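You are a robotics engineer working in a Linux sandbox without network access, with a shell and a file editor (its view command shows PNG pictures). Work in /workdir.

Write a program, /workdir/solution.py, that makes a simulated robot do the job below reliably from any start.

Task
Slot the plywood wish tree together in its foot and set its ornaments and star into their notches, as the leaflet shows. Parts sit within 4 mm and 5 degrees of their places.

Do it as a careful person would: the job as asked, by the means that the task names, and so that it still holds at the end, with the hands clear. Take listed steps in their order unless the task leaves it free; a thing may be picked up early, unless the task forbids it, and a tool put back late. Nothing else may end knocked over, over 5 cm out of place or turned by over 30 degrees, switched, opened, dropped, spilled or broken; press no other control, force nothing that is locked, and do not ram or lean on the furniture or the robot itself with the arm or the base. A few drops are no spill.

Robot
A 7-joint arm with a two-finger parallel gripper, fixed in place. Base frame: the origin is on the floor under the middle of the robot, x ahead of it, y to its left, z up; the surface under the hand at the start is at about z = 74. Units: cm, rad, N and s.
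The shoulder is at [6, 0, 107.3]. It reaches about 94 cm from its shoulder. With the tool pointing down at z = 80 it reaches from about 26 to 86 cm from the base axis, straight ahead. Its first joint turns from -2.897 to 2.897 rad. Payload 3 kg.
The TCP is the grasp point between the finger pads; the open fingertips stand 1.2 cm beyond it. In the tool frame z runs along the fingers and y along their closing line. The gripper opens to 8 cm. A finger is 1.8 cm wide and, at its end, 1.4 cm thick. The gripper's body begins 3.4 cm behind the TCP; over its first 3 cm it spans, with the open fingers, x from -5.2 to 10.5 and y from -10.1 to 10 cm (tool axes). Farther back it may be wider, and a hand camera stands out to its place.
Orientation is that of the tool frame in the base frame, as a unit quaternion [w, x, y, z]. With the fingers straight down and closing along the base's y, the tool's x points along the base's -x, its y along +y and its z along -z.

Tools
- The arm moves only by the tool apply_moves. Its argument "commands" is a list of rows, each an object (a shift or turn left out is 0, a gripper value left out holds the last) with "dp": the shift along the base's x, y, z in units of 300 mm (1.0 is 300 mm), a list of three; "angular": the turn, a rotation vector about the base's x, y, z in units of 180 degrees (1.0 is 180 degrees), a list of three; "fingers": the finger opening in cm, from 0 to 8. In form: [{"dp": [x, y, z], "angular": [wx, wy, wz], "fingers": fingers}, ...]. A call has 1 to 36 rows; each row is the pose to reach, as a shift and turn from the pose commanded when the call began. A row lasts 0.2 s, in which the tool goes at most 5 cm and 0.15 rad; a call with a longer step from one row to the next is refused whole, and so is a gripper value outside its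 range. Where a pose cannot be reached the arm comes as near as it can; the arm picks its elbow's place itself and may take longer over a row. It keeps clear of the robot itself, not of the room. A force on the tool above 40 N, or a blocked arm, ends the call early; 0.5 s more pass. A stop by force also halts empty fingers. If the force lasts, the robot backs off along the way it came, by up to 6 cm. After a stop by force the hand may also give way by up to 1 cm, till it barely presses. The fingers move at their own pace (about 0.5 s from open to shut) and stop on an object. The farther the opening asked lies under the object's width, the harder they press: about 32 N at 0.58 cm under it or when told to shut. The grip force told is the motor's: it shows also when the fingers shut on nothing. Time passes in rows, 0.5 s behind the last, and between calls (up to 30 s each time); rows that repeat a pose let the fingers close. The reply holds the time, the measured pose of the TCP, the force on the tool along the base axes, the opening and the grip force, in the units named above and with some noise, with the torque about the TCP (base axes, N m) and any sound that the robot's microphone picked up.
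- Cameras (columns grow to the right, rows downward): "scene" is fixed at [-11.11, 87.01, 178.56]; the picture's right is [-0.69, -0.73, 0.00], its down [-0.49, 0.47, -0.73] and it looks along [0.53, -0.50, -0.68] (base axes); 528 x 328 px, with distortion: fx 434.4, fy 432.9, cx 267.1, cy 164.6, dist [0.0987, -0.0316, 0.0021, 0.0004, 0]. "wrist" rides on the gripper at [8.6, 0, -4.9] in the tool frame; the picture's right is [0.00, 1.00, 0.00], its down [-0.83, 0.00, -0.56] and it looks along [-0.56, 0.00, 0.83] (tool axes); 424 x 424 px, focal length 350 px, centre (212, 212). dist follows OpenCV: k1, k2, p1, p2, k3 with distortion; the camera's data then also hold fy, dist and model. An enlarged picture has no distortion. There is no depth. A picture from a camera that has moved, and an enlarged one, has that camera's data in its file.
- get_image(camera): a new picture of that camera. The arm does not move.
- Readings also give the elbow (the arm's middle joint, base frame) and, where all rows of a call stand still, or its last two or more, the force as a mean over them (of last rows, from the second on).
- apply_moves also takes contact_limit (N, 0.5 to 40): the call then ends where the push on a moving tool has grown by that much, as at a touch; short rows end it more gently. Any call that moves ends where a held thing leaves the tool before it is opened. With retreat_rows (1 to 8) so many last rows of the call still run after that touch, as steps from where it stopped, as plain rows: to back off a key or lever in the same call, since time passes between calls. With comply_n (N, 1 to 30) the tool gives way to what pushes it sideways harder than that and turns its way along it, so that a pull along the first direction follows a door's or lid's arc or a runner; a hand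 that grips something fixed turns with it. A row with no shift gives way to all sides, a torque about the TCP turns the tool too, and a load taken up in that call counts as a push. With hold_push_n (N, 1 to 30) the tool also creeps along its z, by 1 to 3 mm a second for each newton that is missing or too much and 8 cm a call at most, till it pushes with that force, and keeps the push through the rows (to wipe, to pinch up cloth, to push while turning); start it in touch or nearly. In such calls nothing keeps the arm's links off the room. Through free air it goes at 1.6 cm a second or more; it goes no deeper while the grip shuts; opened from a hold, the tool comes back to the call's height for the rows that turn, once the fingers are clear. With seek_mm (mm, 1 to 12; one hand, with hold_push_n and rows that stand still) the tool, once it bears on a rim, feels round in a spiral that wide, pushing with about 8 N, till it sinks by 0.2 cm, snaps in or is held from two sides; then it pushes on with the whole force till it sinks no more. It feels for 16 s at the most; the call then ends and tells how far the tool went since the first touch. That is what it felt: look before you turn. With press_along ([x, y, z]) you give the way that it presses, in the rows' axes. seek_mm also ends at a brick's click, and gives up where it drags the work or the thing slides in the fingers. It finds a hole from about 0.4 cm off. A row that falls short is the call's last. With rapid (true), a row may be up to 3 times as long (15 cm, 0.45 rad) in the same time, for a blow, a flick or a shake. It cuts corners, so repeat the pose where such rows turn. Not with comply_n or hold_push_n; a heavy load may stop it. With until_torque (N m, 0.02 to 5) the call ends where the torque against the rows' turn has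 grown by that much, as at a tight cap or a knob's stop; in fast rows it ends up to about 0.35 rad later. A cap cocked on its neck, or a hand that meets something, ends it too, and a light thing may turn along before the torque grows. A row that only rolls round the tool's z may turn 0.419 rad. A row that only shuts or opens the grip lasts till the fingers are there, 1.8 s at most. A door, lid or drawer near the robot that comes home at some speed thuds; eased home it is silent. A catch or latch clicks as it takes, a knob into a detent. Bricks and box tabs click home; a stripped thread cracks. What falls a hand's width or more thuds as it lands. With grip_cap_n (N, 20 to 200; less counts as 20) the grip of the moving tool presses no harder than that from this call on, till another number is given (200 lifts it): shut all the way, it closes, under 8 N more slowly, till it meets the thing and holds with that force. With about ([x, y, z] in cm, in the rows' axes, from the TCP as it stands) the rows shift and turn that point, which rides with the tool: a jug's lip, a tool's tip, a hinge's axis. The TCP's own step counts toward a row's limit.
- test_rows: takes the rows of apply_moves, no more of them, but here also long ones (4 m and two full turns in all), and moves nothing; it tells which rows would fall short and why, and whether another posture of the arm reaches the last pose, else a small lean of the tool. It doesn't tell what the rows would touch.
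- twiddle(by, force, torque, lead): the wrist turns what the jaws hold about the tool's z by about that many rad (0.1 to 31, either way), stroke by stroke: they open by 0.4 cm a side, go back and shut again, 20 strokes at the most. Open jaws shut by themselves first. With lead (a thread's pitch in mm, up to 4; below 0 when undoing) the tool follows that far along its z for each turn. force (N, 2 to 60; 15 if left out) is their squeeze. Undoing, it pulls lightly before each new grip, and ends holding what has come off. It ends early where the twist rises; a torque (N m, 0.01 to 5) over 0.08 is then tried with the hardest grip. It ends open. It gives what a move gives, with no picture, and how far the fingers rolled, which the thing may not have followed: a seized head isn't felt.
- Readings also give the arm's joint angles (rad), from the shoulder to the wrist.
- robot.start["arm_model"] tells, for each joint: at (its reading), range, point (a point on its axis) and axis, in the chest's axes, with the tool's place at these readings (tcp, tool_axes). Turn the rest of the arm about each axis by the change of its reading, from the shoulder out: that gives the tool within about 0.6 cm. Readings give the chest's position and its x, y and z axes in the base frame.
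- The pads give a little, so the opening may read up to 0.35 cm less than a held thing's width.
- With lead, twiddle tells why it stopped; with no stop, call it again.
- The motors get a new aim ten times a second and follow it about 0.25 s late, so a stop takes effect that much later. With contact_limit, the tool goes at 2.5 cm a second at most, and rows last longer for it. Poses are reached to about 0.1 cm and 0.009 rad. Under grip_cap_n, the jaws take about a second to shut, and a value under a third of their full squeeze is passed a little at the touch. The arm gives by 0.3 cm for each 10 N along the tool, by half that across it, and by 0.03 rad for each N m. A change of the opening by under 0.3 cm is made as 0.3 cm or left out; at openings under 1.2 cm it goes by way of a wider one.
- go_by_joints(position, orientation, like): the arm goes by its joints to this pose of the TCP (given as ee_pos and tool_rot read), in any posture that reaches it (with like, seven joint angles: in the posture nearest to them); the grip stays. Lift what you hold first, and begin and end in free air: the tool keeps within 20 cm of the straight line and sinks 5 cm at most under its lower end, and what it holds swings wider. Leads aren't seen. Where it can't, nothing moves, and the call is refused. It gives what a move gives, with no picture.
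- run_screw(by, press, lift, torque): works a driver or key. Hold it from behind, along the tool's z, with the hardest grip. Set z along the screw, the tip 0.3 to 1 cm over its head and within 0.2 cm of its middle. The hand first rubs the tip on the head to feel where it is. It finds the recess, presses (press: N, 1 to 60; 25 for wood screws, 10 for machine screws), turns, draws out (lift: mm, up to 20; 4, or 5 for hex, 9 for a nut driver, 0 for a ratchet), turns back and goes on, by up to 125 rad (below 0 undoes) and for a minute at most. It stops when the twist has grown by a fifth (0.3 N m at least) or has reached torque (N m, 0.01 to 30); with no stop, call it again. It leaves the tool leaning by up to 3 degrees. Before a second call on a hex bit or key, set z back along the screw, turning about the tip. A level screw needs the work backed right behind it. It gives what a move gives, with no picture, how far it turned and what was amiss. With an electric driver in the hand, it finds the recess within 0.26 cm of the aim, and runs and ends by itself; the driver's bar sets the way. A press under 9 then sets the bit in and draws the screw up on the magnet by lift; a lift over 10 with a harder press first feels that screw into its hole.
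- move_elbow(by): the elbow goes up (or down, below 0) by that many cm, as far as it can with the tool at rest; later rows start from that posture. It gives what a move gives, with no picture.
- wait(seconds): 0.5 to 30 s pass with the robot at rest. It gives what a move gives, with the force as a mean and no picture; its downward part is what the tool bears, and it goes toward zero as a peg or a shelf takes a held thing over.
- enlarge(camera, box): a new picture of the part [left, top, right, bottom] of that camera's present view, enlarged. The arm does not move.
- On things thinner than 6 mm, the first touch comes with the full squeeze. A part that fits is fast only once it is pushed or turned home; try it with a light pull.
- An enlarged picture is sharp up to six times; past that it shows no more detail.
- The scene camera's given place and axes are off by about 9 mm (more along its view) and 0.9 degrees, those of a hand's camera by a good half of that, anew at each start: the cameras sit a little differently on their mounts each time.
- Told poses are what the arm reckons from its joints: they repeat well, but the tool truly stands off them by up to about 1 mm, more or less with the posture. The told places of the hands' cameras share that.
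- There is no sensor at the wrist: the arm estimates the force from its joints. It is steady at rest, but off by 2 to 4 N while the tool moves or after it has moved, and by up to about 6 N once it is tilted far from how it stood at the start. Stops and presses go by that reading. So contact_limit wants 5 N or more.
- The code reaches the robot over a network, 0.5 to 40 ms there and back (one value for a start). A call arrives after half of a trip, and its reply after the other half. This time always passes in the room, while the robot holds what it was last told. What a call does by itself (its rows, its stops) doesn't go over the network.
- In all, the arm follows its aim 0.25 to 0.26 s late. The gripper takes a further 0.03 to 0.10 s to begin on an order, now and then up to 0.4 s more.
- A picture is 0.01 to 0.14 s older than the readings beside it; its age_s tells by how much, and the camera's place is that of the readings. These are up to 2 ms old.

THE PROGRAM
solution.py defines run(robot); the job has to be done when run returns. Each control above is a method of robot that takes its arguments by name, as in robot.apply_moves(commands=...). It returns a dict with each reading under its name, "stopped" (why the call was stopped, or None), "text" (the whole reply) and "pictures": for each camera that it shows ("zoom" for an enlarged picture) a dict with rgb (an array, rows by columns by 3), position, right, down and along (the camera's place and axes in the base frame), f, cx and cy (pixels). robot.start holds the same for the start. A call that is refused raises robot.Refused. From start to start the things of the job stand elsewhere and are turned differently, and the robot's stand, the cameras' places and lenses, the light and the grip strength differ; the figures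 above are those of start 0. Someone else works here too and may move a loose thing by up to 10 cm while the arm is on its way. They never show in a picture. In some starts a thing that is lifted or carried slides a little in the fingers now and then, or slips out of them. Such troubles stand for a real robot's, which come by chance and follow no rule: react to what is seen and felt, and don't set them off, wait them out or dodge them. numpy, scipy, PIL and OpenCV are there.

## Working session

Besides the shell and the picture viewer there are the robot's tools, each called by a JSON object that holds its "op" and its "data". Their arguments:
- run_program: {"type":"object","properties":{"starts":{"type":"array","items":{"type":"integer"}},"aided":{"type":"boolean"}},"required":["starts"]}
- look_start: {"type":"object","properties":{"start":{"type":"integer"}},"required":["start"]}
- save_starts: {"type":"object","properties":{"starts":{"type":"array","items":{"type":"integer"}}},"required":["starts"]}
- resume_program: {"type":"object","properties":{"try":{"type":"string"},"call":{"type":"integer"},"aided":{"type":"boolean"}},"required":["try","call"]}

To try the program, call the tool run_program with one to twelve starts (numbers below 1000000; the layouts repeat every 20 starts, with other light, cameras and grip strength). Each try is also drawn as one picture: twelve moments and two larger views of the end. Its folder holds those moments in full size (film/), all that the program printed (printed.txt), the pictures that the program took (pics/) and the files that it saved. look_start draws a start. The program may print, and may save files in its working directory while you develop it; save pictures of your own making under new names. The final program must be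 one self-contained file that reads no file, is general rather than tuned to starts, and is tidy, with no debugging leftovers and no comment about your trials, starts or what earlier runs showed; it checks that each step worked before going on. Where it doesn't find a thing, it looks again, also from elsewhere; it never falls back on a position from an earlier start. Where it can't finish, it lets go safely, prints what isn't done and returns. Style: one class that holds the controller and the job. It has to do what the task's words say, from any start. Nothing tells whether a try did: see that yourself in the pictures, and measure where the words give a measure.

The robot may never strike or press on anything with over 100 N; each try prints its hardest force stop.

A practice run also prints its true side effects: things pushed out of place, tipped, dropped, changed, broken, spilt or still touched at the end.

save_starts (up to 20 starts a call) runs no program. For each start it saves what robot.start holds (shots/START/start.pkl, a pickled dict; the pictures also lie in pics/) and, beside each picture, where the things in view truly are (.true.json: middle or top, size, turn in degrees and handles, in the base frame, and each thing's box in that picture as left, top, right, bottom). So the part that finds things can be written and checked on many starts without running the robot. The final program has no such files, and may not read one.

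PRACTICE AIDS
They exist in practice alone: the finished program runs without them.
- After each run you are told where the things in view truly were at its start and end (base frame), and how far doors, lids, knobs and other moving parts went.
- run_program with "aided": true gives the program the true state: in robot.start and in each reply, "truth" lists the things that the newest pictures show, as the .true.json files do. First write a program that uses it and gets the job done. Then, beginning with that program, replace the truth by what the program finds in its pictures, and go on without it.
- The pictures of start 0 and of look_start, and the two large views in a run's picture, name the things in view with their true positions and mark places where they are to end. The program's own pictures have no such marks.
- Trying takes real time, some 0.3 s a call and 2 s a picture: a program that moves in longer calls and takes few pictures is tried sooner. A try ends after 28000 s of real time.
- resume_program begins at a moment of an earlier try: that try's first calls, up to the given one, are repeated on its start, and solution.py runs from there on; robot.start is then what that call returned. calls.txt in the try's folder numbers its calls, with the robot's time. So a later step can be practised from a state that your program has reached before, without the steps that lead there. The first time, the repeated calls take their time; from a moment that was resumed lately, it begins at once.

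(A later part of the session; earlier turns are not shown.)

```bash
cd /workdir && sed -n 1,430p dev/p3_job.py
```

```text
    # ------------------------------------------------------------------ looking about

    def prospect(self, tool):
        """What the camera would see from a pose of the open hand, less the picture itself."""
        start = self.robot.start['pictures']['wrist']
        return SimpleNamespace(rgb=start['rgb'], camera=tool @ self.camera_in_tool, f=start['f'],
                               centre=np.array([start['cx'], start['cy']]), fingers=self.fingers(tool, 8))

    def snap(self, *things, margin=1.5):
        """A wrist picture, enlarged to show the things."""
        if things:
            lens = self.prospect(self.tool())
            size = len(lens.rgb)
            points = np.vstack([apply(thing.pose, thing.shape.cloud[::7]) for thing in things])
            pixels = np.clip(self.project(lens, points), 0, size)
            distance = np.linalg.norm(points - lens.camera[:3, 3], axis=1).mean()
            side = int(max(np.ptp(pixels, axis=0).max() + 2 * margin * lens.f / distance, size / 5))
            if side < 0.95 * size:
                left, top = np.clip((pixels.min(0) + pixels.max(0) - side) / 2, 0, size - side).astype(int).tolist()
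                reply = self.robot.enlarge(camera='wrist', box=[left, top, left + side, top + side])
                return self.make_view(reply['pictures']['zoom'])
        return self.make_view(self.robot.get_image(camera='wrist')['pictures']['wrist'])

    def viewpoint(self, point, heading, pitch, distance):
        """The pose of the hand from which the camera looks at the point; a pitch of 0 is straight down."""
        axes = turn('z', heading) @ turn('y', CAMERA_PITCH - pitch) @ DOWNWARD
        camera = axes @ self.camera_in_tool
        return shifted(axes, point - distance * camera[:3, 2] - camera[:3, 3])

    def look_from(self, tools):
        """Takes the empty hand to the first of the poses that is free, and opens it out of the camera's way."""
        tool = next((tool for tool in tools if self.feasible([tool], 8, least=2.5)), None)
        if tool is None:
            raise NoWay('found no place to look from')
        self.travel(tool)
        if self.opening < 8:
            self.set_fingers(8)

    def look_at(self, point, heading, pitch, distance):
        """Brings the camera to look at the point, from as near the wanted side as is free."""
        toward_front = np.copysign(1, wrap(self.azimuth(point) - heading))
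        changes = sorted(product((0, 0.25, 0.5, 0.9, -0.5), (0, 0.2, -0.2, 0.4, -0.4, -0.6), (0, 6, 14)),
                         key=lambda change: np.abs(change) @ (4, 3, 0.1))
        self.look_from(self.viewpoint(point, heading + toward_front * swing, pitch - steeper, distance + farther)
                       for swing, steeper, farther in changes)

    def look_at_face(self, part, avoid=()):
        """Brings the camera to where most of the part's face shows, but not to where the views were taken."""
        middle, shape = middle_of(part), part.shape
        rim = shape.rim[thin_out(len(shape.rim), 40)]

        def merit(tool):
            view = self.prospect(tool)
            sight = view.camera[:3, 3] - middle
            frontal = sight @ part.pose[:3, 2] / np.linalg.norm(sight)
            points = apply(part.pose, np.c_[rim, np.full(len(rim), np.sign(frontal) * shape.half)])
            tried = any(np.linalg.norm((view.camera - old.camera)[:3, 3]) < 13 for old in avoid)
            effort = np.linalg.norm(sight) / 3 + np.linalg.norm(self.stance(tool)[3:] - self.stance(self.aim)[3:])
            return self.visible(view, points, part).mean() * min(abs(frontal), 0.6) - 0.025 * effort - tried

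        self.look_from(sorted((self.viewpoint(middle, heading, pitch, distance + shape.radius)
                               for heading, pitch, distance
                               in product(np.arange(16) * np.pi / 8, (0.3, 0.6, 0.85, 1.1), (20, 28))),
                              key=merit, reverse=True))

    def facing(self, direction, point):
        """The heading along or against the direction that looks away from the robot at the point."""
        ahead = self.azimuth(point) + 0.15
        return ahead + wrap(2 * (bearing(direction) - ahead)) / 2

    def lookouts(self, middle, spread):
        """Pictures of the table's far and near part from high up, ever farther to both sides of an azimuth."""
        for swing, pitch in product(sorted(np.arange(spread, -spread - 0.1, -0.5), key=abs), (0.7, 0.3)):
            if abs(middle + swing) < 2.1:
                with suppress(NoWay):
                    self.look_from([self.perch(middle + swing, middle + swing, pitch)])
                    yield self.snap()

    def looks_round(self, spot):
        """Pictures of a spot from ever more sides; no two rounds take quite the same."""
        for swing, pitch in ((0, 0.45), (0.9, 0.45), (-0.9, 0.45), (1.8, 0.6), (0.4, 0.9), (-0.4, 0.9), (-1.8, 0.6)):
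            with suppress(NoWay):
                heading = self.azimuth(spot) + swing + self.random.uniform(-0.2, 0.2)
                self.look_at(np.append(spot[:2], self.table), heading, pitch, 40)
                yield self.snap()

    def of_kind(self, *kinds):
        return [thing for thing in self.things if thing.kind in kinds]

    def forget(self, *things):
        self.things = [thing for thing in self.things if not among(thing, things)]

    def wanted(self, kind):
        """How many parts of the kind are not accounted for."""
        return sum(seat.kind == kind for seat in self.seats) - len(self.of_kind(kind))

    def best_match(self, kind, views, resting, near=None, least=0.65):
        matches = [self.detect(kind, view, resting, near or (self.shoulder, 100)) for view in views]
        return max((m for m in matches if m and m.quality > least), key=lambda m: m.quality, default=None)

    def measure_foot(self, foot, view):
        """Fits the foot, taking care that its long slot is not mistaken for the short one."""
        trials = [new_thing('foot', foot.pose @ turn('z', angle)) for angle in (0, np.pi / 2)]
        self.forget(foot)
        for trial in trials:
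            self.fit([trial], [view], FREE, reach=1.5)
            trial.quality = self.fit([trial], [view], FREE, reach=0.3)
        self.things.append(foot)
        return max(trials, key=lambda trial: trial.quality)

    def feel_top(self, foot):
        """The height of the foot's top as the shut fingertips find it."""
        spots = apply(foot.pose, [(x, y, foot.shape.half + TIP[1]) for x, y in product((-4, 4), repeat=2)])
        for spot, swing in product(sorted(spots, key=np.linalg.norm), (0, 0.8, -0.8, 1.5)):
            tool = pose(spot) @ turn('z', self.azimuth(spot) + swing) @ DOWNWARD
            if self.feasible([tool, shifted(tool, 4 * UP)], 0, [foot], 1.5):
                self.opening = 0.0
                self.travel(shifted(tool, 4 * UP), then=[tool])
                self.touch_down(tool, 0.9, 4)
                return self.aim[2, 3] - 4 - TIP[1]
        raise NoWay('found no place to touch the foot')

    def calibrate(self, foot):
        """Looks at the foot from several sides and touches it, to place both it and the camera exactly."""
        sightings = []
        for swing, pitch, distance in ((0, 0.6, 28), (0.8, 0.8, 28), (0, 0.1, 28), (-0.7, 0.8, 28), (0, 1.1, 26)):
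            self.look_at(foot.pose[:3, 3] + UP, self.azimuth(foot.pose[:3, 3]) + swing, pitch, distance)
            view = self.snap(foot, margin=2.5)
            seen = self.measure_foot(foot, view)
            if seen.quality < 0.7:
                return False
            if sightings and seen.pose[:3, 0] @ foot.pose[:3, 0] < 0:
                seen.pose = seen.pose @ turn('z', np.pi)
            foot.pose = seen.pose
            sightings.append((view.camera, inverse(self.eye(view)) @ seen.pose, 1 + 20 * (1 - seen.quality)))
        return (self.solve_camera(foot, sightings, self.table + 2 * foot.shape.half, 1.0) < 2
                and self.solve_camera(foot, sightings, self.feel_top(foot), 0.005) < 2)

    def add_part(self, part):
        """Notes a part, and the holder under it if it is a panel that stands upright."""
        self.things.append(part)
        if part.kind in PANELS and part.pose[2, 1] > 0.98:
            place = level(part.pose, self.table + SHAPES['holder'].half)
            self.forget(*(holder for holder in self.of_kind('holder')
                          if np.linalg.norm((holder.pose - place)[:3, 3]) < 7))
            part.stand = new_thing('holder', place)
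            self.things.append(part.stand)

    def examine(self, hint):
        """Looks closely at what may be a part, from two sides, and notes the part if it is one."""
        middle, normal, radius = middle_of(hint), hint.pose[:3, 2], hint.shape.radius
        heading, pitch = (self.facing(normal, middle), 0.8) if abs(normal[2]) < 0.5 else (self.azimuth(middle), 0.4)
        views = []
        self.things.append(hint)
        try:
            for swing in (0.45, -0.45):
                self.look_at(middle, heading + swing, pitch, 17 + 1.7 * radius)
                views.append(self.snap(hint, margin=3))
        finally:
            self.forget(hint)
        trials = [hint, *filter(None, (self.detect(hint.kind, view, FALLEN, (middle, radius + 3)) for view in views))]
        for trial in trials:
            trial.quality = self.fit([trial], views, FREE, reach=0.1 * radius + 0.3)
        part = max(trials, key=lambda trial: trial.quality)
        if part.quality > 0.6:
            heights = apply(part.pose, np.c_[part.shape.outline, np.zeros(len(part.shape.outline))])[:, 2]
            if np.abs(heights - self.table - PLY / 2).max() < 0.35:
                part.pose = level(part.pose @ FACES[int(part.pose[2, 2] < 0)], self.table + PLY / 2)
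            self.add_part(part)

    def read_rack(self, hint):
        """Looks at a rack from its front and notes it and the ornaments that stand in it."""
        middle = hint.pose[:3, 3]
        self.look_at(middle + UP, self.facing(hint.pose[:3, 1], middle), 0.85, 33)
        view = self.snap()
        racks = [self.best_match(kind, [view], FLAT, (middle, 8), least=0.55)
                 for kind in RACK_SLOTS if not self.of_kind(kind)]
        rack = max(filter(None, racks), key=lambda match: match.quality ** 2 * match.shape.radius, default=None)
        if rack:
            self.things.append(rack)
            view = self.snap(rack)
            for x in RACK_SLOTS[rack.kind]:
                trials = [new_thing(kind, rack.pose @ pose((x, 0, -0.1)) @ SIDE_ON)
                          for kind in ORNAMENTS if self.wanted(kind)]
                for trial in trials:
                    trial.quality, trial.stand = self.fit([trial], [view], IN_SLOT, reach=0.4), rack
                self.things += sorted((t for t in trials if t.quality > 0.65), key=lambda t: t.quality)[-1:]

    def find_racks(self, view):
        for kind in RACK_SLOTS:
            hint = not self.of_kind(kind) and self.best_match(kind, [view], FLAT, least=0.65)
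            if hint:
                self.read_rack(hint)

    def follow_stands(self, view):
        """Measures again the racks and holders that the view shows; a rack that has gone is forgotten."""
        for stand in self.of_kind('holder', *RACK_SLOTS):
            group = [stand] + [thing for thing in self.things if thing.stand is stand]
            before = [thing.pose for thing in group]
            edges = self.find_edges(stand, view, 0.1)
            if edges and len(edges[0]) > 200 and self.fit(group, [view], SWUNG, reach=2.0) < 0.55:
                for thing, place in zip(group, before):
                    thing.pose = place
                if stand.kind in RACK_SLOTS and self.fit(group, [view], NUDGED, reach=0.3) < 0.3:
                    self.forget(*group)

    def survey(self):
        """Finds the foot, the leaflet and the parts in their holders and racks."""
        self.things = []
        self.move(shifted(self.aim, UP * max(0, self.table + 44 - self.aim[2, 3])), pace=4)
        matches = (self.best_match('foot', [view], FLAT, least=0.7)
                   for view in self.lookouts(self.azimuth(self.aim[:3, 3]), 2.0))
        foot = next(filter(None, matches), None)
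        if foot is None:
            raise RuntimeError('the foot is not to be seen')
        self.things.append(foot)
        self.overview = list(self.lookouts(self.azimuth(foot.pose[:3, 3]), 0.5))
        views = self.overview[::2]
        self.things += filter(None, [self.best_match('leaflet', views, LEANING, (foot.pose[:3, 3], 45))])
        self.things += filter(None, [self.best_match(kind, views, STANDING, least=0.4) for kind in PANELS])
        if not self.calibrate(foot):
            raise RuntimeError('the foot did not stay where it was seen')
        self.foot = foot
        for thing in self.of_kind('leaflet'):
            self.fit([thing], views, ON_TABLE, reach=1.5)
        for hint in self.of_kind(*PANELS):
            self.forget(hint)
            if self.fit([hint], views, UPRIGHT, reach=1.0) > 0.7:
                self.add_part(hint)
            else:
                self.examine(hint)
        for view in self.overview[::-1]:
            self.find_racks(view)

    def search_seat(self, seat):
        """Looks whether a missing part has landed in or on a seat."""
        place = self.seat_pose(seat)
        self.look_at_face(new_thing(seat.kind, place))
        trials = [new_thing(seat.kind, shifted(place, height * UP)) for height in np.arange(0, seat.gates[0], 1.4)]
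        view = self.snap(*trials, margin=3)
        for trial in trials:
            trial.quality = self.fit([trial], [view], FREE, reach=1.0)
        part = max(trials, key=lambda trial: trial.quality)
        if part.quality > 0.6:
            self.things.append(part)
            self.judge(seat, part)

    def search(self, kind):
        """Looks for a missing part, first where the last trouble was and then all over the table."""
        spot = self.foot.pose[:3, 3] if self.trouble_spot is None else self.trouble_spot
        for seat in self.seats:
            near = np.linalg.norm((self.seat_pose(seat)[:3, 3] - spot)[:2]) < 4
            if seat.kind == kind and not seat.part and near and self.wanted(kind):
                self.search_seat(seat)
        near_views = self.looks_round(spot)
        middle = self.foot.pose[:3, 3]
        views = chain(islice(near_views, 3), self.lookouts(self.azimuth(middle), 1.0), near_views,
                      self.looks_round(middle))
        while self.wanted(kind):
            view = next(views, None)
            if view is None:
                self.turn_anyhow(1.6)
                raise RuntimeError(f'a {kind} is not to be found')
            self.follow_stands(view)
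            self.find_racks(view)
            hint = self.wanted(kind) and self.best_match(kind, [view], FALLEN, least=0.35)
            if hint:
                with suppress(NoWay):
                    self.examine(hint)

    # ------------------------------------------------------------------ the tree

    def tree(self):
        return [self.foot] + [seat.part for seat in self.seats if seat.part]

    def seat_pose(self, seat):
        return self.foot.pose @ seat.offset if seat.on_tree else seat.offset

    def set_tree(self, place):
        self.foot.pose = place
        for seat in self.seats:
            if seat.part:
                seat.part.pose = self.seat_pose(seat)

    def fit_tree(self, views, freedom, reach):
        """Measures where the tree stands; leaves it where it was and gives False if it does not match.

        Till the second panel holds it, the first may lean to either side in its slot.
        """
        before, tree, fits = self.foot.pose, self.tree(), []
        for lean in (0, 0.05, -0.05) if len(tree) == 2 else (0,):
            self.set_tree(level(before, self.table + self.foot.shape.half))
            tree[-1].pose = tree[-1].pose @ turn('x', lean)
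            fits.append((self.fit(tree, views, freedom, reach=reach) - abs(lean), self.foot.pose))
        quality, place = max(fits, key=lambda entry: entry[0])
        self.set_tree(place if quality > 0.55 else before)
        return quality > 0.55

    def inspect(self):
        """Looks at the tree between two branches and measures it."""
        middle = self.foot.pose[:3, 3]
        ahead = self.azimuth(middle) + 0.1
        heading = ahead + wrap(4 * (bearing(self.foot.pose[:3, 0]) + np.pi / 4 - ahead)) / 4
        self.look_at(middle + 7 * UP, heading, 0.9, 31)
        view = self.snap(*self.tree())
        self.tree_in_doubt = not (self.fit_tree([view], SWUNG, 1.5) and self.fit_tree([view], NUDGED, 0.5))
        if self.tree_in_doubt:
            raise RuntimeError('the tree is not where it was')

    def find_tree(self):
        """Finds the tree again after it may have been moved."""
        spot = self.foot.pose[:3, 3]
        for view in islice(self.looks_round(spot), 4):
            tree = self.tree()
            self.forget(*tree)
            hint = self.best_match('foot', [view], FLAT, (spot, 16), least=0.3)
            self.things += tree
            places = [self.foot.pose] + [hint.pose @ turn('z', k * np.pi / 2) for k in range(4) if hint]
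            ranked = []
            for place in places:
                self.set_tree(place)
                quality = self.fit(tree, [view], ON_TABLE, reach=1.5)
                twist = np.linalg.norm(rotation_vector(inverse(places[0]) @ self.foot.pose))
                ranked.append((quality - 0.01 * twist, self.foot.pose))
            quality, place = max(ranked, key=lambda entry: entry[0])
            self.set_tree(place if quality > 0.6 else places[0])
            if quality > 0.6:
                return self.inspect()
        raise RuntimeError('the tree is not to be found')

    def judge(self, seat, part):
        """Counts the seat as filled if the part, as measured, sits well within what is allowed."""
        place = self.seat_pose(seat)
        off = inverse(place @ FACES[int(place[:3, 0] @ part.pose[:3, 0] < 0)]) @ part.pose
        distance = np.linalg.norm(apply(off, part.shape.centre) - part.shape.centre)
        seat.checked = distance < 0.4 and np.linalg.norm(rotation_vector(off)) < np.radians(3.5)
        seat.part = part if seat.checked else None
        if seat.checked:
            part.pose = place
        return seat.checked

    def check_seat(self, seat):
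        """Makes sure that a part sits in its seat, looking from a second side if it seems not to."""
        part, views, seen = seat.part, [], None
        for _ in range(2):
            seat.part, part.pose = part, self.seat_pose(seat)
            self.look_at_face(part, avoid=views)
            views.append(self.snap(*self.tree()))
            self.tree_in_doubt = not self.fit_tree(views[-1:], NUDGED, 0.8)
            if self.tree_in_doubt:
                raise RuntimeError('the tree is not where it was')
            if self.fit([part], [self.snap(part)], IN_SEAT, reach=0.6) > 0.6:
                seen = part.pose
                if self.judge(seat, part):
                    return
        seat.part = None
        if seen is None:
            self.mislay(part)
        else:
            part.pose = seen
        raise RuntimeError(f'the {part.kind} does not sit in its place')

    def in_sweep(self, part, radius=11):
        """Whether the part reaches to where the tree sweeps as it turns."""
        cloud = apply(part.pose, part.shape.cloud)
        return np.linalg.norm((cloud - self.foot.pose[:3, 3])[:, :2], axis=1).min() < radius

    def covers_foot(self, part):
        cloud = apply(part.pose, part.shape.cloud)
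        return part.kind in PANELS and self.gap(cloud, np.zeros(len(cloud)), [self.foot]) < 0.5

    def doubt_tree(self):
        self.tree_in_doubt = True
        for seat in self.seats:
            seat.checked = False

    def turn_path(self, angle, shift):
        """Motions of the tree that turn it about its middle; it slides easily only while it turns."""
        middle = self.foot.pose[:3, 3]
        count = int(abs(angle) / 0.06) + 4
        angles = angle * (1 - np.cos(np.arange(1, count + 1) * np.pi / count)) / 2
        return [pose(middle + shift * min(1, 3.5 * abs(a) / (np.linalg.norm(shift) + 1e-9))) @ turn('z', a)
                @ pose(-middle) for a in angles]

    def roomy_shifts(self, angle):
        """The shifts with which the tree turns past its neighbours, those with the most room first."""
        tree = self.tree()
        others = [thing for thing in self.things if not among(thing, tree)]
        cloud = np.vstack([apply(thing.pose, thing.shape.cloud[::3]) for thing in tree])
        cloud = cloud[np.linalg.norm(cloud[:, :2] - self.foot.pose[:2, 3], axis=1) > 6.5]
        rooms = np.array([min(0.8, *(self.gap(apply(motion, cloud), np.zeros(len(cloud)), others)
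                                     for motion in self.turn_path(angle, shift)[1::3])) for shift in SHIFTS])
        return [SHIFTS[k] for k in np.argsort(0.05 * np.linalg.norm(SHIFTS, axis=1) - rooms)
                if rooms[k] > min(0.2, rooms.max() - 0.15)]

    def turning_hold(self, path):
        """A hold on the tree's top with which the hand can follow the path, or None."""
        handle = self.tree()[:3][-1]
        for tilt, face in product((0, 10, -10), FACES):
            grip = turning_grip(handle.shape.outline[:, 1].max(), tilt)
            tools = [motion @ handle.pose @ face @ grip.tool for motion in [np.eye(4)] + path]
            headings = [self.stance(tool)[6] for tool in tools]
            poses = [tools[0] @ pose((0, 0, -4)), tools[-1] @ pose((0, 0, -4))] + tools[::5]
            if np.abs(np.diff(headings)).max() < 1 and self.feasible(poses, grip.opening, [handle]):
                return handle, grip, face
        return None

    def turn_tree(self, angle, shift):
        """Turns the tree on the table; gives False if the hand cannot do so."""
        hold = len(self.tree()) > 1 and self.turning_hold(self.turn_path(angle, shift))
        if not hold:
            return False
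        handle, grip, face = hold
        self.doubt_tree()
        self.approach(handle, grip, face)
        self.close_on(handle, grip)
        start, before = self.aim, self.foot.pose
        try:
            self.follow([motion @ start for motion in self.turn_path(angle, shift)])
        finally:
            self.set_tree(self.aim @ inverse(start) @ before)
            self.let_go(grip)
        for part in self.of_kind(*OUTLINES):
            if not part.stand and not among(part, self.tree()) and self.in_sweep(part):
                self.mislay(part)
        self.inspect()
        return True

    def turn_anyhow(self, angle):
```

```bash
cd /workdir && sed -n 430,952p dev/p3_job.py
```

```text
    def turn_anyhow(self, angle):
        """Turns the tree either way, to bring out what it hides."""
        if self.tree_in_doubt and len(self.tree()) > 1:
            self.find_tree()
        return any(self.turn_tree(way, shift) for way in (angle, -angle) for shift in self.roomy_shifts(way))

    # ------------------------------------------------------------------ choosing

    def feasible(self, tools, opening, spared=(), least=0.2):
        return (all(self.clearance(tool, opening, spared) > least for tool in tools)
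                and all(self.posture(tool) is not None for tool in tools))

    def room_to_take(self, part, grip, face, spared):
        """Whether the open hand can come down round the part and lift it."""
        tool = part.pose @ face @ grip.tool
        poses = tool, tool @ pose((0, 0, -2)), tool @ pose((0, 0, -4)), lifted(part.pose @ face, grip)
        return tool[2, 2] < -0.45 and self.feasible(poses, grip.opening, spared, -0.1)

    def tries(self, tool):
        """How often a part has been taken with the hand in much this pose; a second time means trouble."""
        return sum(np.abs(tool - tried)[:3, :3].max() < 0.1 and np.linalg.norm((tool - tried)[:3, 3]) < 1.5
                   for tried in self.tried_grips)

    def holds(self, parts):
        """The ways to take one of the parts if the tree is out of the way, the best first.

        Each is the part, the grip, and the side that the hand comes from.
        """
        found = []
        for part in parts:
            upright, spared = part.pose[2, 1], [part] + self.tree()
            for (rank, grip), face in product(enumerate(GRIPS[part.kind]), FACES):
                suited = upright < 0.94 if grip.shallow else upright > 0.5
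                if suited and self.room_to_take(part, grip, face @ grip.rock, spared):
                    tool = part.pose @ face @ grip.rock @ grip.tool
                    tight = not grip.shallow and self.clearance(tool, grip.opening, spared) < 0.08
                    cost = 20 * tight + rank + self.awkwardness(tool) + 30 * self.tries(tool)
                    found.append((cost, part, grip, face @ grip.rock))
        return [hold[1:] for hold in sorted(found, key=lambda hold: hold[0])]

    def rescue_grips(self, part):
        """Holds from above on a part that lies anyhow, the best first; they only serve to move it."""
        inner = np.c_[part.shape.inner, np.zeros(len(part.shape.inner))]
        highest = inner[apply(part.pose, inner)[:, 2].argmax()]
        pinches = [((x, y, 0), turn('z', np.radians(spin))[:3, 0], width) for x, y, spin, width in PINCHES[part.kind]]
        pinches.append((0.8 * highest + 0.2 * part.shape.centre, UP, PLY))
        pads = (0, 0), (0, 0.55), (0, -0.55), (0.45, 0.65), (-0.45, -0.65)
        found = []
        for (rank, (middle, line, width)), sign, share, (lean, aside) in product(
                enumerate(pinches), (1, -1), (1, 0.5, 0), pads):
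            line = sign * part.pose[:3, :3] @ line
            slope = np.arcsin(np.clip(line[2], -1, 1))
            skew = abs(slope) * (1 - share)
            axes = turn('z', bearing(line) - np.pi / 2) @ turn('x', slope * share) @ turn('y', lean) @ DOWNWARD
            tool = shifted(axes, apply(part.pose, middle)) @ pose((aside, 0, width / 2 * np.sin(skew) - 1.02))
            cost = rank / 2 + 2 * skew + abs(lean) + abs(aside) + 0.3 * self.awkwardness(tool)
            if skew < 0.5:
                grip = new_grip(inverse(part.pose) @ tool, width, min(8, width + 1), shallow=True)
                found.append((cost + 3 * self.tries(tool), grip))
        return (grip for _, grip in sorted(found, key=lambda entry: entry[0])
                if self.room_to_take(part, grip, FACES[0], ()))

    def shoves(self, part):
        """Ways to bring a fallen part into the open with the shut fingertips, from behind or else on its face.

        Each is the fingertips' pose, their stroke, and whether they press down on the part.
        """
        shape, others = part.shape, [thing for thing in self.things if thing is not part]
        cloud, middle = apply(part.pose, shape.cloud[::3]), middle_of(part)

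        def merit(pull):
            rooms = [self.gap(cloud + share * pull, np.zeros(len(cloud)), others) for share in (0.15, 0.4, 0.7, 1)]
            return sum(rooms) + 10 * min(0, *rooms) + 3 * self.is_bare_table(cloud + pull)

        tips = self.hand_points(0)[0]
        hands = []
        for (lean, roll), heading in product(LEANS, np.arange(12) * np.pi / 6):
            axes = turn('z', heading) @ turn('y', lean) @ turn('x', roll) @ DOWNWARD
            points = apply(axes, tips[tips[:, 2] > 1.1])
            hands.append(shifted(axes, -points[points[:, 2] < points[:, 2].min() + 0.02].mean(0)))
        inner = shape.inner[thin_out(len(shape.inner), 14)]
        face = apply(part.pose, np.c_[inner, np.full(len(inner), np.copysign(shape.half, part.pose[2, 2]))])
        face = face[face[:, 2] < self.table + 5.5]
        for pressing, pull in product((False, True), sorted(PULLS, key=merit, reverse=True)[:3]):
            if pressing:
                strokes = [(spot, pull) for spot in face[np.linalg.norm(face - middle - pull / 10, axis=1).argsort()]]
            else:
                backs = np.outer(np.arange(2.4, shape.radius + 3, 0.7), pull / np.linalg.norm(pull))
                strokes = [(np.append(middle[:2], self.table) - back, back + 0.6 * pull) for back in backs]
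            for (spot, stroke), hand in product(strokes, hands):
                tool = shifted(hand, spot + 0.35 * UP)
                poses = [tool @ pose((0, 0, -4))] + [shifted(tool, share * stroke) for share in (0, 0.3, 0.6, 1)]
                if (self.clearance(tool, 0, [part] * pressing) > 0.15 and not self.tries(tool)
                        and self.feasible(poses, 0, [part], 0.15)):
                    yield tool, stroke, pressing

    def way_in(self, seat, part, tool_on_part, opening):
        """The seat's pose, turned to the side from which a part so held can be set in, or None."""
        ways = []
        for face in FACES:
            place = self.seat_pose(seat) @ face
            tool = place @ tool_on_part
            poses = tool, shifted(tool, seat.gates[0] * UP), tool @ pose((0, 0, -4))
            if self.feasible(poses, opening, [part], 0.3 if seat.on_tree and not self.held else 0.0):
                ways.append((self.awkwardness(tool), place))
        return min(ways, key=lambda way: way[0])[1] if ways else None

    def choices(self, seats, holds):
        """For each seat that can be filled as the tree stands: the seat, the part and its hold."""
        for seat in seats:
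            ways = {}
            for part, grip, face in holds:
                if part.kind == seat.kind:
                    if id(grip) not in ways:
                        ways[id(grip)] = self.way_in(seat, part, grip.carried, grip.opening)
                    if ways[id(grip)] is not None and self.room_to_take(part, grip, face, [part]):
                        yield seat, part, grip, face
                        break

    def count_choices(self, seats, holds, angle, shift):
        """How many of the seats could be filled if the tree were turned and shifted."""
        before = self.foot.pose
        self.set_tree(self.turn_path(angle, shift)[-1] @ before)
        count = len(list(self.choices(seats, holds)))
        self.set_tree(before)
        return count

    def turns(self, seats, holds):
        """Angles and shifts of the tree that bring some of the seats within reach, the best first."""
        angles = np.arange(-12, 13) * np.pi / 12
        counts = [self.count_choices(seats, holds, angle, SHIFTS[0]) for angle in angles]
        steady = np.min([counts, counts[-2:-1] + counts[:-1], counts[1:] + counts[1:2]], axis=0)
        ranked = np.argsort(0.3 * np.abs(angles) - counts - steady)
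        for k in chain((k for k in ranked if counts[k]), (k for k in ranked if not counts[k])):
            for shift in self.roomy_shifts(angles[k])[:4 if counts[k] else None] if angles[k] else ():
                if self.count_choices(seats, holds, angles[k], shift) >= max(1, steady[k]):
                    yield angles[k], shift

    def is_bare_table(self, points):
        """Whether a picture of the survey showed plain table under all the points."""
        bare = np.zeros(len(points), bool)
        for view in self.overview:
            table = (np.abs(self.codes(view)[..., :2]).max(-1) < 0.09).astype(np.float32)
            bare |= sample(table, self.project(view, points)[None])[0] > 0.5
        return bare.mean() > 0.95

    def lying_places(self):
        """Poses of the hand that lay the held part down, as flat as can be, where it is easy to take again."""
        part, normal = self.held, self.in_hand[:3, 2]
        others = [thing for thing in self.things if thing is not part]
        again = next(grip for grip in GRIPS[part.kind] if grip.shallow)
        laid = turn('y', np.clip(-np.arctan(normal[0] / (normal[2] + 1e-9)), -0.9, 0.9)) @ DOWNWARD
        points, padding = self.hand_points(self.reading['width'], part)
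        middle = apply(laid @ self.in_hand, part.shape.centre)
        laid = shifted(laid, (-middle[0], -middle[1], -(apply(laid, points)[:, 2] - padding).min()))
        laid = turn('z', np.pi - bearing((laid @ self.in_hand)[:3, 1])) @ laid
        flat = pose((0, 0, PLY / 2)) @ turn('z', np.pi / 2) @ pose(-part.shape.centre)
        here = middle_of(part)
        spots = [(*self.shoulder[:2], self.table) + radius * turn('z', self.azimuth(here) + swing)[:3, 0]
                 for radius, swing in product(range(32, 72, 4), np.arange(-12, 13) / 10)]
        for spot, swing in product(sorted(spots, key=lambda spot: np.linalg.norm(spot - here)), (0, 1, -1, 2, -2, 4)):
            frame = pose(spot) @ turn('z', self.azimuth(spot) + swing * np.pi / 4)
            lying = new_thing(part.kind, frame @ flat)
            cloud = apply(lying.pose, part.shape.cloud[::5])
            tools = [frame @ laid, lifted(lying.pose, again)]
            tools += [frame @ turn('z', twist) @ flat @ again.tool for twist in (-0.2, 0.2)]
            if (self.gap(cloud, np.zeros(len(cloud)), others) > 2.0 and not self.in_sweep(lying, 14)
                    and self.is_bare_table(cloud)
                    and self.feasible([tool @ pose((0, 0, back)) for tool in tools for back in (-0.5, -4)],
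                                      again.opening + 0.5, [part], 0.0)):
                yield tools[0]

    # ------------------------------------------------------------------ handling

    def mislay(self, part):
        """Gives up what is known of a part's place, so that it is searched for."""
        self.forget(part)
        self.trouble_spot = middle_of(part)

    def lose(self, part):
        self.held = None
        self.mislay(part)
        raise RuntimeError(f'the {part.kind} slipped out of the fingers')

    def locate(self, part, freedom):
        """Measures a part that is about to be taken; its rack or holder is taken to have moved with it."""
        view, before = self.snap(part), part.pose
        group = [thing for thing in self.things if part.stand and among(part.stand, (thing, thing.stand))]
        if self.in_sight(part, view) and self.fit([part], [view], freedom, reach=1.0) < 0.55:
            self.mislay(part)
            self.forget(*group)
            raise RuntimeError(f'the {part.kind} is not where it was')
        if np.linalg.norm((part.pose - before)[:2, 3]) > 0.5:
            for thing in group:
                if thing is not part:
                    thing.pose = part.pose @ inverse(before) @ thing.pose

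    def touch_down(self, tool, reach, spare):
        """Feels for what the fingertips meet within `reach` of this pose, and stays `spare` above it."""
        with suppress(RuntimeError):
            for height in np.arange(reach, -reach - 0.01, -0.2):
                self.move(shifted(tool, height * UP), pace=0.5, rest=2)
                if (self.tool() - self.aim)[2, 3] > 0.17:
                    break
        self.move(shifted(self.aim, UP * ((self.tool() - self.aim)[2, 3] + spare)))

    def approach(self, part, grip, face):
        """Stops short of the part, measures it from there and puts the open fingers round it."""
        for _ in range(3):
            tool = part.pose @ face @ grip.tool
            self.opening = float(grip.opening)
            self.travel(tool @ pose((0, 0, -4)), then=[tool, lifted(part.pose @ face, grip)])
            if among(part, self.tree()):
                if not self.fit_tree([self.snap()], NUDGED, 0.6):
                    raise RuntimeError('the tree is not where it was')
            else:
                self.locate(part, LYING if grip.shallow else UPRIGHT)
            off = inverse(tool) @ part.pose @ face @ grip.tool
            if np.linalg.norm(off[:3, 3]) < 0.6 and np.linalg.norm(rotation_vector(off)) < 0.08:
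                break
        tool = tool @ off
        self.move(tool @ pose((0, 0, -3)))
        self.move(tool @ pose((0, 0, -1.2)), rest=2)
        tool = shifted(tool, (self.aim - self.tool())[:3, 3] * (1, 1, 0))
        if grip.shallow:
            self.touch_down(tool, 0.3, 0.06)
        else:
            self.move(tool, pace=0.5)

    def close_on(self, part, grip):
        """Shuts the fingers, and makes sure that they stop at the part's width."""
        self.set_fingers(0)
        if self.reading['width'] < 0.4 or abs(self.reading['width'] - grip.width) > 0.45 + grip.shallow:
            self.let_go(grip)
            if not among(part, self.tree()):
                self.mislay(part)
            raise RuntimeError(f'the fingers did not close on the {part.kind} as they should')

    def let_go(self, grip):
        self.held = None
        self.set_fingers(min(8, max(grip.opening, self.reading['width'] + 0.8)))
        self.move(self.aim @ pose((0, 0, -4)))

    def release(self):
        """Stops pressing the held part on what bears it, and lets go."""
        self.move(shifted(self.aim, (self.tool() - self.aim)[2, 3] * UP))
        self.let_go(self.grip)

    def stand_up(self, part, grip):
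        """Raises a lying panel about its lower end in a slack grip, and grips it again when it stands."""
        hinge, pivot, slack = part.pose, pose((0, grip.lever, 0)), self.reading['width'] - 0.05
        angle, hold = np.arctan2(hinge[2, 2], hinge[2, 1]), inverse(hinge @ pivot) @ self.aim
        self.set_fingers(grip.opening)
        self.set_fingers(slack)
        self.follow([shifted(hinge @ turn('x', share * angle) @ pivot @ turn('x', -share * SWIVEL) @ hold,
                             -max(0, 4 * share - 3) * SLIDE * UP) for share in np.linspace(0, 1, 39)])
        self.set_fingers(0)
        self.in_hand = inverse(self.tool()) @ hinge @ turn('x', angle)

    def pick(self, part, grip, face):
        """Takes a part, lifts it and measures how it is held."""
        self.tried_grips.append(part.pose @ face @ grip.tool)
        self.approach(part, grip, face)
        if part.stand:
            self.homes[part.kind] = part.pose
        self.close_on(part, grip)
        part.pose, part.stand = part.pose @ face, None
        self.held, self.grip = part, grip
        self.in_hand = inverse(self.tool()) @ part.pose
        if grip.lever:
            self.stand_up(part, grip)
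        self.move(shifted(self.aim, 2.5 * UP), pace=0.6, rest=2)
        self.measure_held()

    def shove(self, part, tool, stroke, pressing):
        """Pushes a part over the table with the shut fingertips, or presses lightly on it and draws it."""
        self.tried_grips.append(tool)
        self.opening = 0.0
        self.travel(tool @ pose((0, 0, -4)), then=[tool, shifted(tool, stroke)])
        self.doubt_tree()
        part.pose = shifted(part.pose, stroke / 3)
        self.mislay(part)
        if pressing:
            self.move(tool, pace=0.6)
            self.feel([tool] * 8 + self.line(tool, shifted(tool, stroke), pace=0.4, short=True),
                      hold_push_n=5, press_along=(-UP).tolist())
        else:
            self.touch_down(shifted(tool, -0.35 * UP), 0.3, 0.18)
            self.move(shifted(self.aim, stroke), pace=0.5)
            self.move(shifted(self.aim, -0.1 * stroke))
        self.move(self.aim @ pose((0, 0, -4)))

    def free(self, part):
        """Lifts or shoves a part out of a place from which it cannot be set in; gives False if it can do neither."""
        grip = next(self.rescue_grips(part), None)
        handled = sum(np.linalg.norm(tool[:3, 3] - middle_of(part)) < part.shape.radius for tool in self.tried_grips)
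        shove = next(self.shoves(part), None) if grip is None or handled % 3 == 2 else None
        if shove:
            self.shove(part, *shove)
        elif grip:
            self.pick(part, grip, FACES[0])
        return bool(shove or grip)

    def measure_held(self):
        """Measures how the part sits in the fingers, where it may have slid or swung; gives the view.

        A weak match is trusted only for a small change. The view is None if nothing matches at all.
        """
        part = self.held
        view = self.snap(part, margin=0.8)

        def best_of(view, places, freedom, reach):
            trials = [new_thing(part.kind, place) for place in places]
            for trial in trials:
                trial.quality = self.fit([trial], [view], freedom, view.tool[:3, :3], reach)
            return max(trials, key=lambda trial: trial.quality)

        self.forget(part)
        best = best_of(view, [view.tool @ self.in_hand], IN_HAND, 0.2)
        if best.quality < 0.75:
            wide = self.snap(part, margin=4)
            places = [shifted(wide.tool @ turn('y', swing) @ turn('x', roll), -drop * UP) @ self.in_hand
                      for drop, swing, roll in product((0, 1, 2), (0, 0.3, -0.3, 0.6, -0.6), (0, 0.25, -0.25))]
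            slid = best_of(view, [best_of(wide, places, SLID, 0.8).pose], IN_HAND, 0.2)
            best = slid if slid.quality > best.quality + 0.12 else best
        self.things.append(part)
        change = inverse(view.tool @ self.in_hand) @ best.pose
        slight = np.linalg.norm(change[:3, 3]) < 0.3 and np.linalg.norm(rotation_vector(change)) < 0.06
        if best.quality > (0.5 if slight else 0.65):
            part.pose, self.in_hand = best.pose, inverse(view.tool) @ best.pose
        return view if best.quality > 0.3 else None

    def line_up(self, seat):
        """Measures the held part and the tree below it; gives the seat's pose, facing as the part does."""
        views = [self.measure_held()]
        if views[0] is None:
            raise RuntimeError(f'the {seat.kind} is not seen in the fingers')
        if seat.on_tree:
            views.append(self.snap(self.foot))
            if not self.fit_tree(views, NUDGED, 0.5) and self.in_sight(self.foot, views[1]):
                raise RuntimeError('the tree is not where it was')
        place = self.seat_pose(seat)
        return place @ FACES[int(place[:3, 0] @ self.held.pose[:3, 0] < 0)]

    def sink(self, place, top, bottom):
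        """Lowers the held part over the place in short steps till it meets something.

        Gives its pose over the place while it was free, and whether it met anything.
        """
        tool, lags, free = place @ inverse(self.in_hand), [], []
        for height in [top, top - 0.5, *np.arange(top - 0.95, bottom - 0.1, -0.25)]:
            self.move(shifted(tool, height * UP), pace=0.5, rest=2)
            lags.append(self.held.pose[2, 3] - height)
            if lags[-1] - np.median(lags[:-1] or lags) > 0.17:
                return np.median(free[-4:], axis=0), True
            free.append(inverse(place) @ self.held.pose)
            if len(lags) == 2:
                off = (self.held.pose - place)[:3, 3] * (1, 1, 0)
                twist = rotation_vector(self.held.pose @ inverse(place))[2]
                tool = pose(place[:3, 3] - off) @ turn('z', -0.7 * twist) @ pose(-place[:3, 3]) @ tool
                free = [np.eye(4)]
        return free[-1], False

    def enter(self, seat, top, bottom):
        """Takes the held part through one gate, trying ever farther from where it was blocked before.

        A part that goes into a block has to meet the floor of the slot.
        """
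        narrow = bottom == 0 and (seat.kind in PANELS or not seat.on_tree)
        play = np.array([0.2, 0.035 if narrow else 0.1])
        offsets = np.array(list(product(np.arange(-4, 5) * 0.1, np.arange(-25, 26) * 0.02)))
        chances = np.ones(len(offsets))
        for count in range(36 if seat.kind in PANELS else 10):
            place, width = self.line_up(seat), self.reading['width']
            spread = 0.1 + count * np.array([0.003, 0.012])
            x, z = offsets[np.argmax(chances / (1 + ((offsets / spread) ** 2).sum(1)) ** 2)]
            free, met = self.sink(place @ pose((x, 0, z)), top, bottom - 0.55 * narrow)
            tried = free[[0, 2], 3] + (x, z)
            pushed = (inverse(place) @ self.held.pose)[2, 3] - tried[1]
            if abs(self.reading['width'] - width) > 0.08 or not met and bottom == 0:
                self.measure_held()
            height = (self.held.pose - place)[2, 3]
            if narrow and not met:
                raise RuntimeError(f'nothing bears the {seat.kind} where its slot should be')
            if height < 0.45 if bottom == 0 else not met:
                return height
            chances *= 1 - 0.8 * np.exp(-(((offsets - tried) / play) ** 4).sum(1))
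            if not narrow:  # A notch's bevel pushes the part toward the notch.
                chances *= np.where(pushed * (offsets[:, 1] - tried[1]) > 0, 1 + 20 * abs(pushed), 1)
            self.move(shifted(self.aim, (top + 0.2 - height) * UP), pace=0.5, rest=2)
        raise RuntimeError(f'the {seat.kind} does not go in')

    def insert(self, seat):
        """Carries the held part to a seat, sets it in and lets go; on failure it is drawn out again."""
        part = self.held
        for _ in range(3):
            place = self.way_in(seat, part, inverse(self.in_hand), self.grip.opening)
            if place is None:
                raise RuntimeError(f'the {part.kind} cannot be set in as it is held')
            tool = place @ inverse(self.in_hand)
            self.travel(shifted(tool, (seat.gates[0] + 0.3) * UP), then=[tool])
            if np.abs(self.line_up(seat) @ inverse(self.in_hand) - tool)[:3, 3].max() < 0.4:
                break
        try:
            for top, below in zip(seat.gates, seat.gates[1:]):
                height = self.enter(seat, top, top - 2.0)
                self.move(shifted(self.aim, (below + 0.2 - height) * UP), pace=0.6, rest=2)
            self.enter(seat, seat.gates[-1], 0.0)
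        except RuntimeError:
            if self.held:
                self.move(shifted(self.aim, (seat.gates[0] + 0.3 - (part.pose - place)[2, 3]) * UP), pace=0.6)
            raise
        self.release()
        part.pose = self.seat_pose(seat)

    def put_down(self):
        """Puts the held part back in its slot or, if it cannot stand as it is held, lays it on the table."""
        part = self.held
        if part.kind in self.homes and not self.grip.shallow:
            home = SimpleNamespace(kind=part.kind, offset=self.homes.pop(part.kind), gates=(2.9,), on_tree=False)
            if self.way_in(home, part, inverse(self.in_hand), self.grip.opening) is not None:
                return self.insert(home)
        tool = next(self.lying_places(), None)
        if tool is None:
            raise RuntimeError(f'there is no place to put the {part.kind} down')
        self.travel(shifted(tool, 2.5 * UP), then=[tool])
        self.sink(tool @ self.in_hand, 2.0, -0.3)
        self.release()
        self.mislay(part)

    # ------------------------------------------------------------------ the job

    def fill(self, seat):
        """Sets the held part into its seat on the tree and checks it."""
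        part = self.held
        try:
            self.insert(seat)
        except RuntimeError:
            self.doubt_tree()
            raise
        seat.part, seat.checked = part, False
        self.check_seat(seat)

    def advance(self):
        """Does the next thing that the job needs."""
        if self.foot is None:
            return self.survey()
        if self.held:
            return self.put_down()
        self.least_bend = WRIST_BENDS[0]
        step = next((step for step in self.steps if not all(seat.part for seat in step)), [])
        seats = [seat for seat in step if not seat.part]
        for seat in seats:
            if self.wanted(seat.kind):
                return self.search(seat.kind)
        parts = [part for part in self.of_kind(*(seat.kind for seat in seats)) if not among(part, self.tree())]
        if not any(self.covers_foot(part) for part in parts):
            if self.tree_in_doubt:
                self.find_tree()
            for seat in self.seats:
                if seat.part and not seat.checked and len(seats) == len(step):
                    self.check_seat(seat)
        if seats:
            self.set_one(seats, parts)

    def set_one(self, seats, parts):
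        """Sets one of the parts into one of the seats, or clears the way for that; fallen parts come first."""
        self.least_bend = min(WRIST_BENDS)
        takeable = [hold[0] for hold in self.holds(parts) if self.room_to_take(*hold, [hold[0]])]
        astray = [part for part in parts if not part.stand and (not among(part, takeable) or self.in_sweep(part))]
        for bend in WRIST_BENDS:
            self.least_bend = bend
            holds = self.holds(parts)
            for group in astray, parts:
                for seat, *hold in self.choices(seats, [hold for hold in holds if among(hold[0], group)]):
                    self.pick(*hold)
                    return self.fill(seat)
                if group is astray and any(self.free(part) for part in astray):
                    return
            if holds and len(self.tree()) > 1 and any(self.turn_tree(*way) for way in self.turns(seats, holds)):
                return
        if not (any(self.free(part) for part in parts) or self.turn_anyhow(0.8)):
            raise RuntimeError('no part of this step can be taken to its place')

    def attempt(self, action):
        """Runs the action and gives whether it worked."""
        try:
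            action()
            return True
        except (RuntimeError, self.robot.Refused) as trouble:
            print(f'setback: {trouble}')
            return False

    def set_down_here(self):
        """Lowers the held part till it meets what is under it, and lets go."""
        lowest = apply(self.held.pose, self.held.shape.cloud)[:, 2].min()
        way = self.line(self.aim, shifted(self.aim, (self.table - 0.5 - lowest) * UP))
        self.feel(way, contact_limit=6)
        self.let_go(self.grip)

    def finish(self):
        """Frees the hand, takes it clear and tells how the job stands."""
        for action in self.put_down, self.put_down, self.set_down_here:
            if self.held:
                self.attempt(action)
        self.attempt(self.rise)
        left = [f'{seat.kind} ({"not checked" if seat.part else "not set"})'
                for seat in self.seats if not seat.checked]
        print('not done: ' + ', '.join(left) if left else 'the tree is finished')

    def run(self):
        """Works on till the tree is finished or one part has failed too often."""
        most_filled, rounds, setbacks = 0, 0, 0
        while rounds < 25 and setbacks < 6 and not all(seat.part and seat.checked for seat in self.seats):
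            rounds += 1
            setbacks += not self.attempt(self.advance)
            if len(self.tree()) > most_filled:
                most_filled, rounds, setbacks = len(self.tree()), 0, 0
        self.finish()


def run(robot):
    WishTree(robot).run()
```

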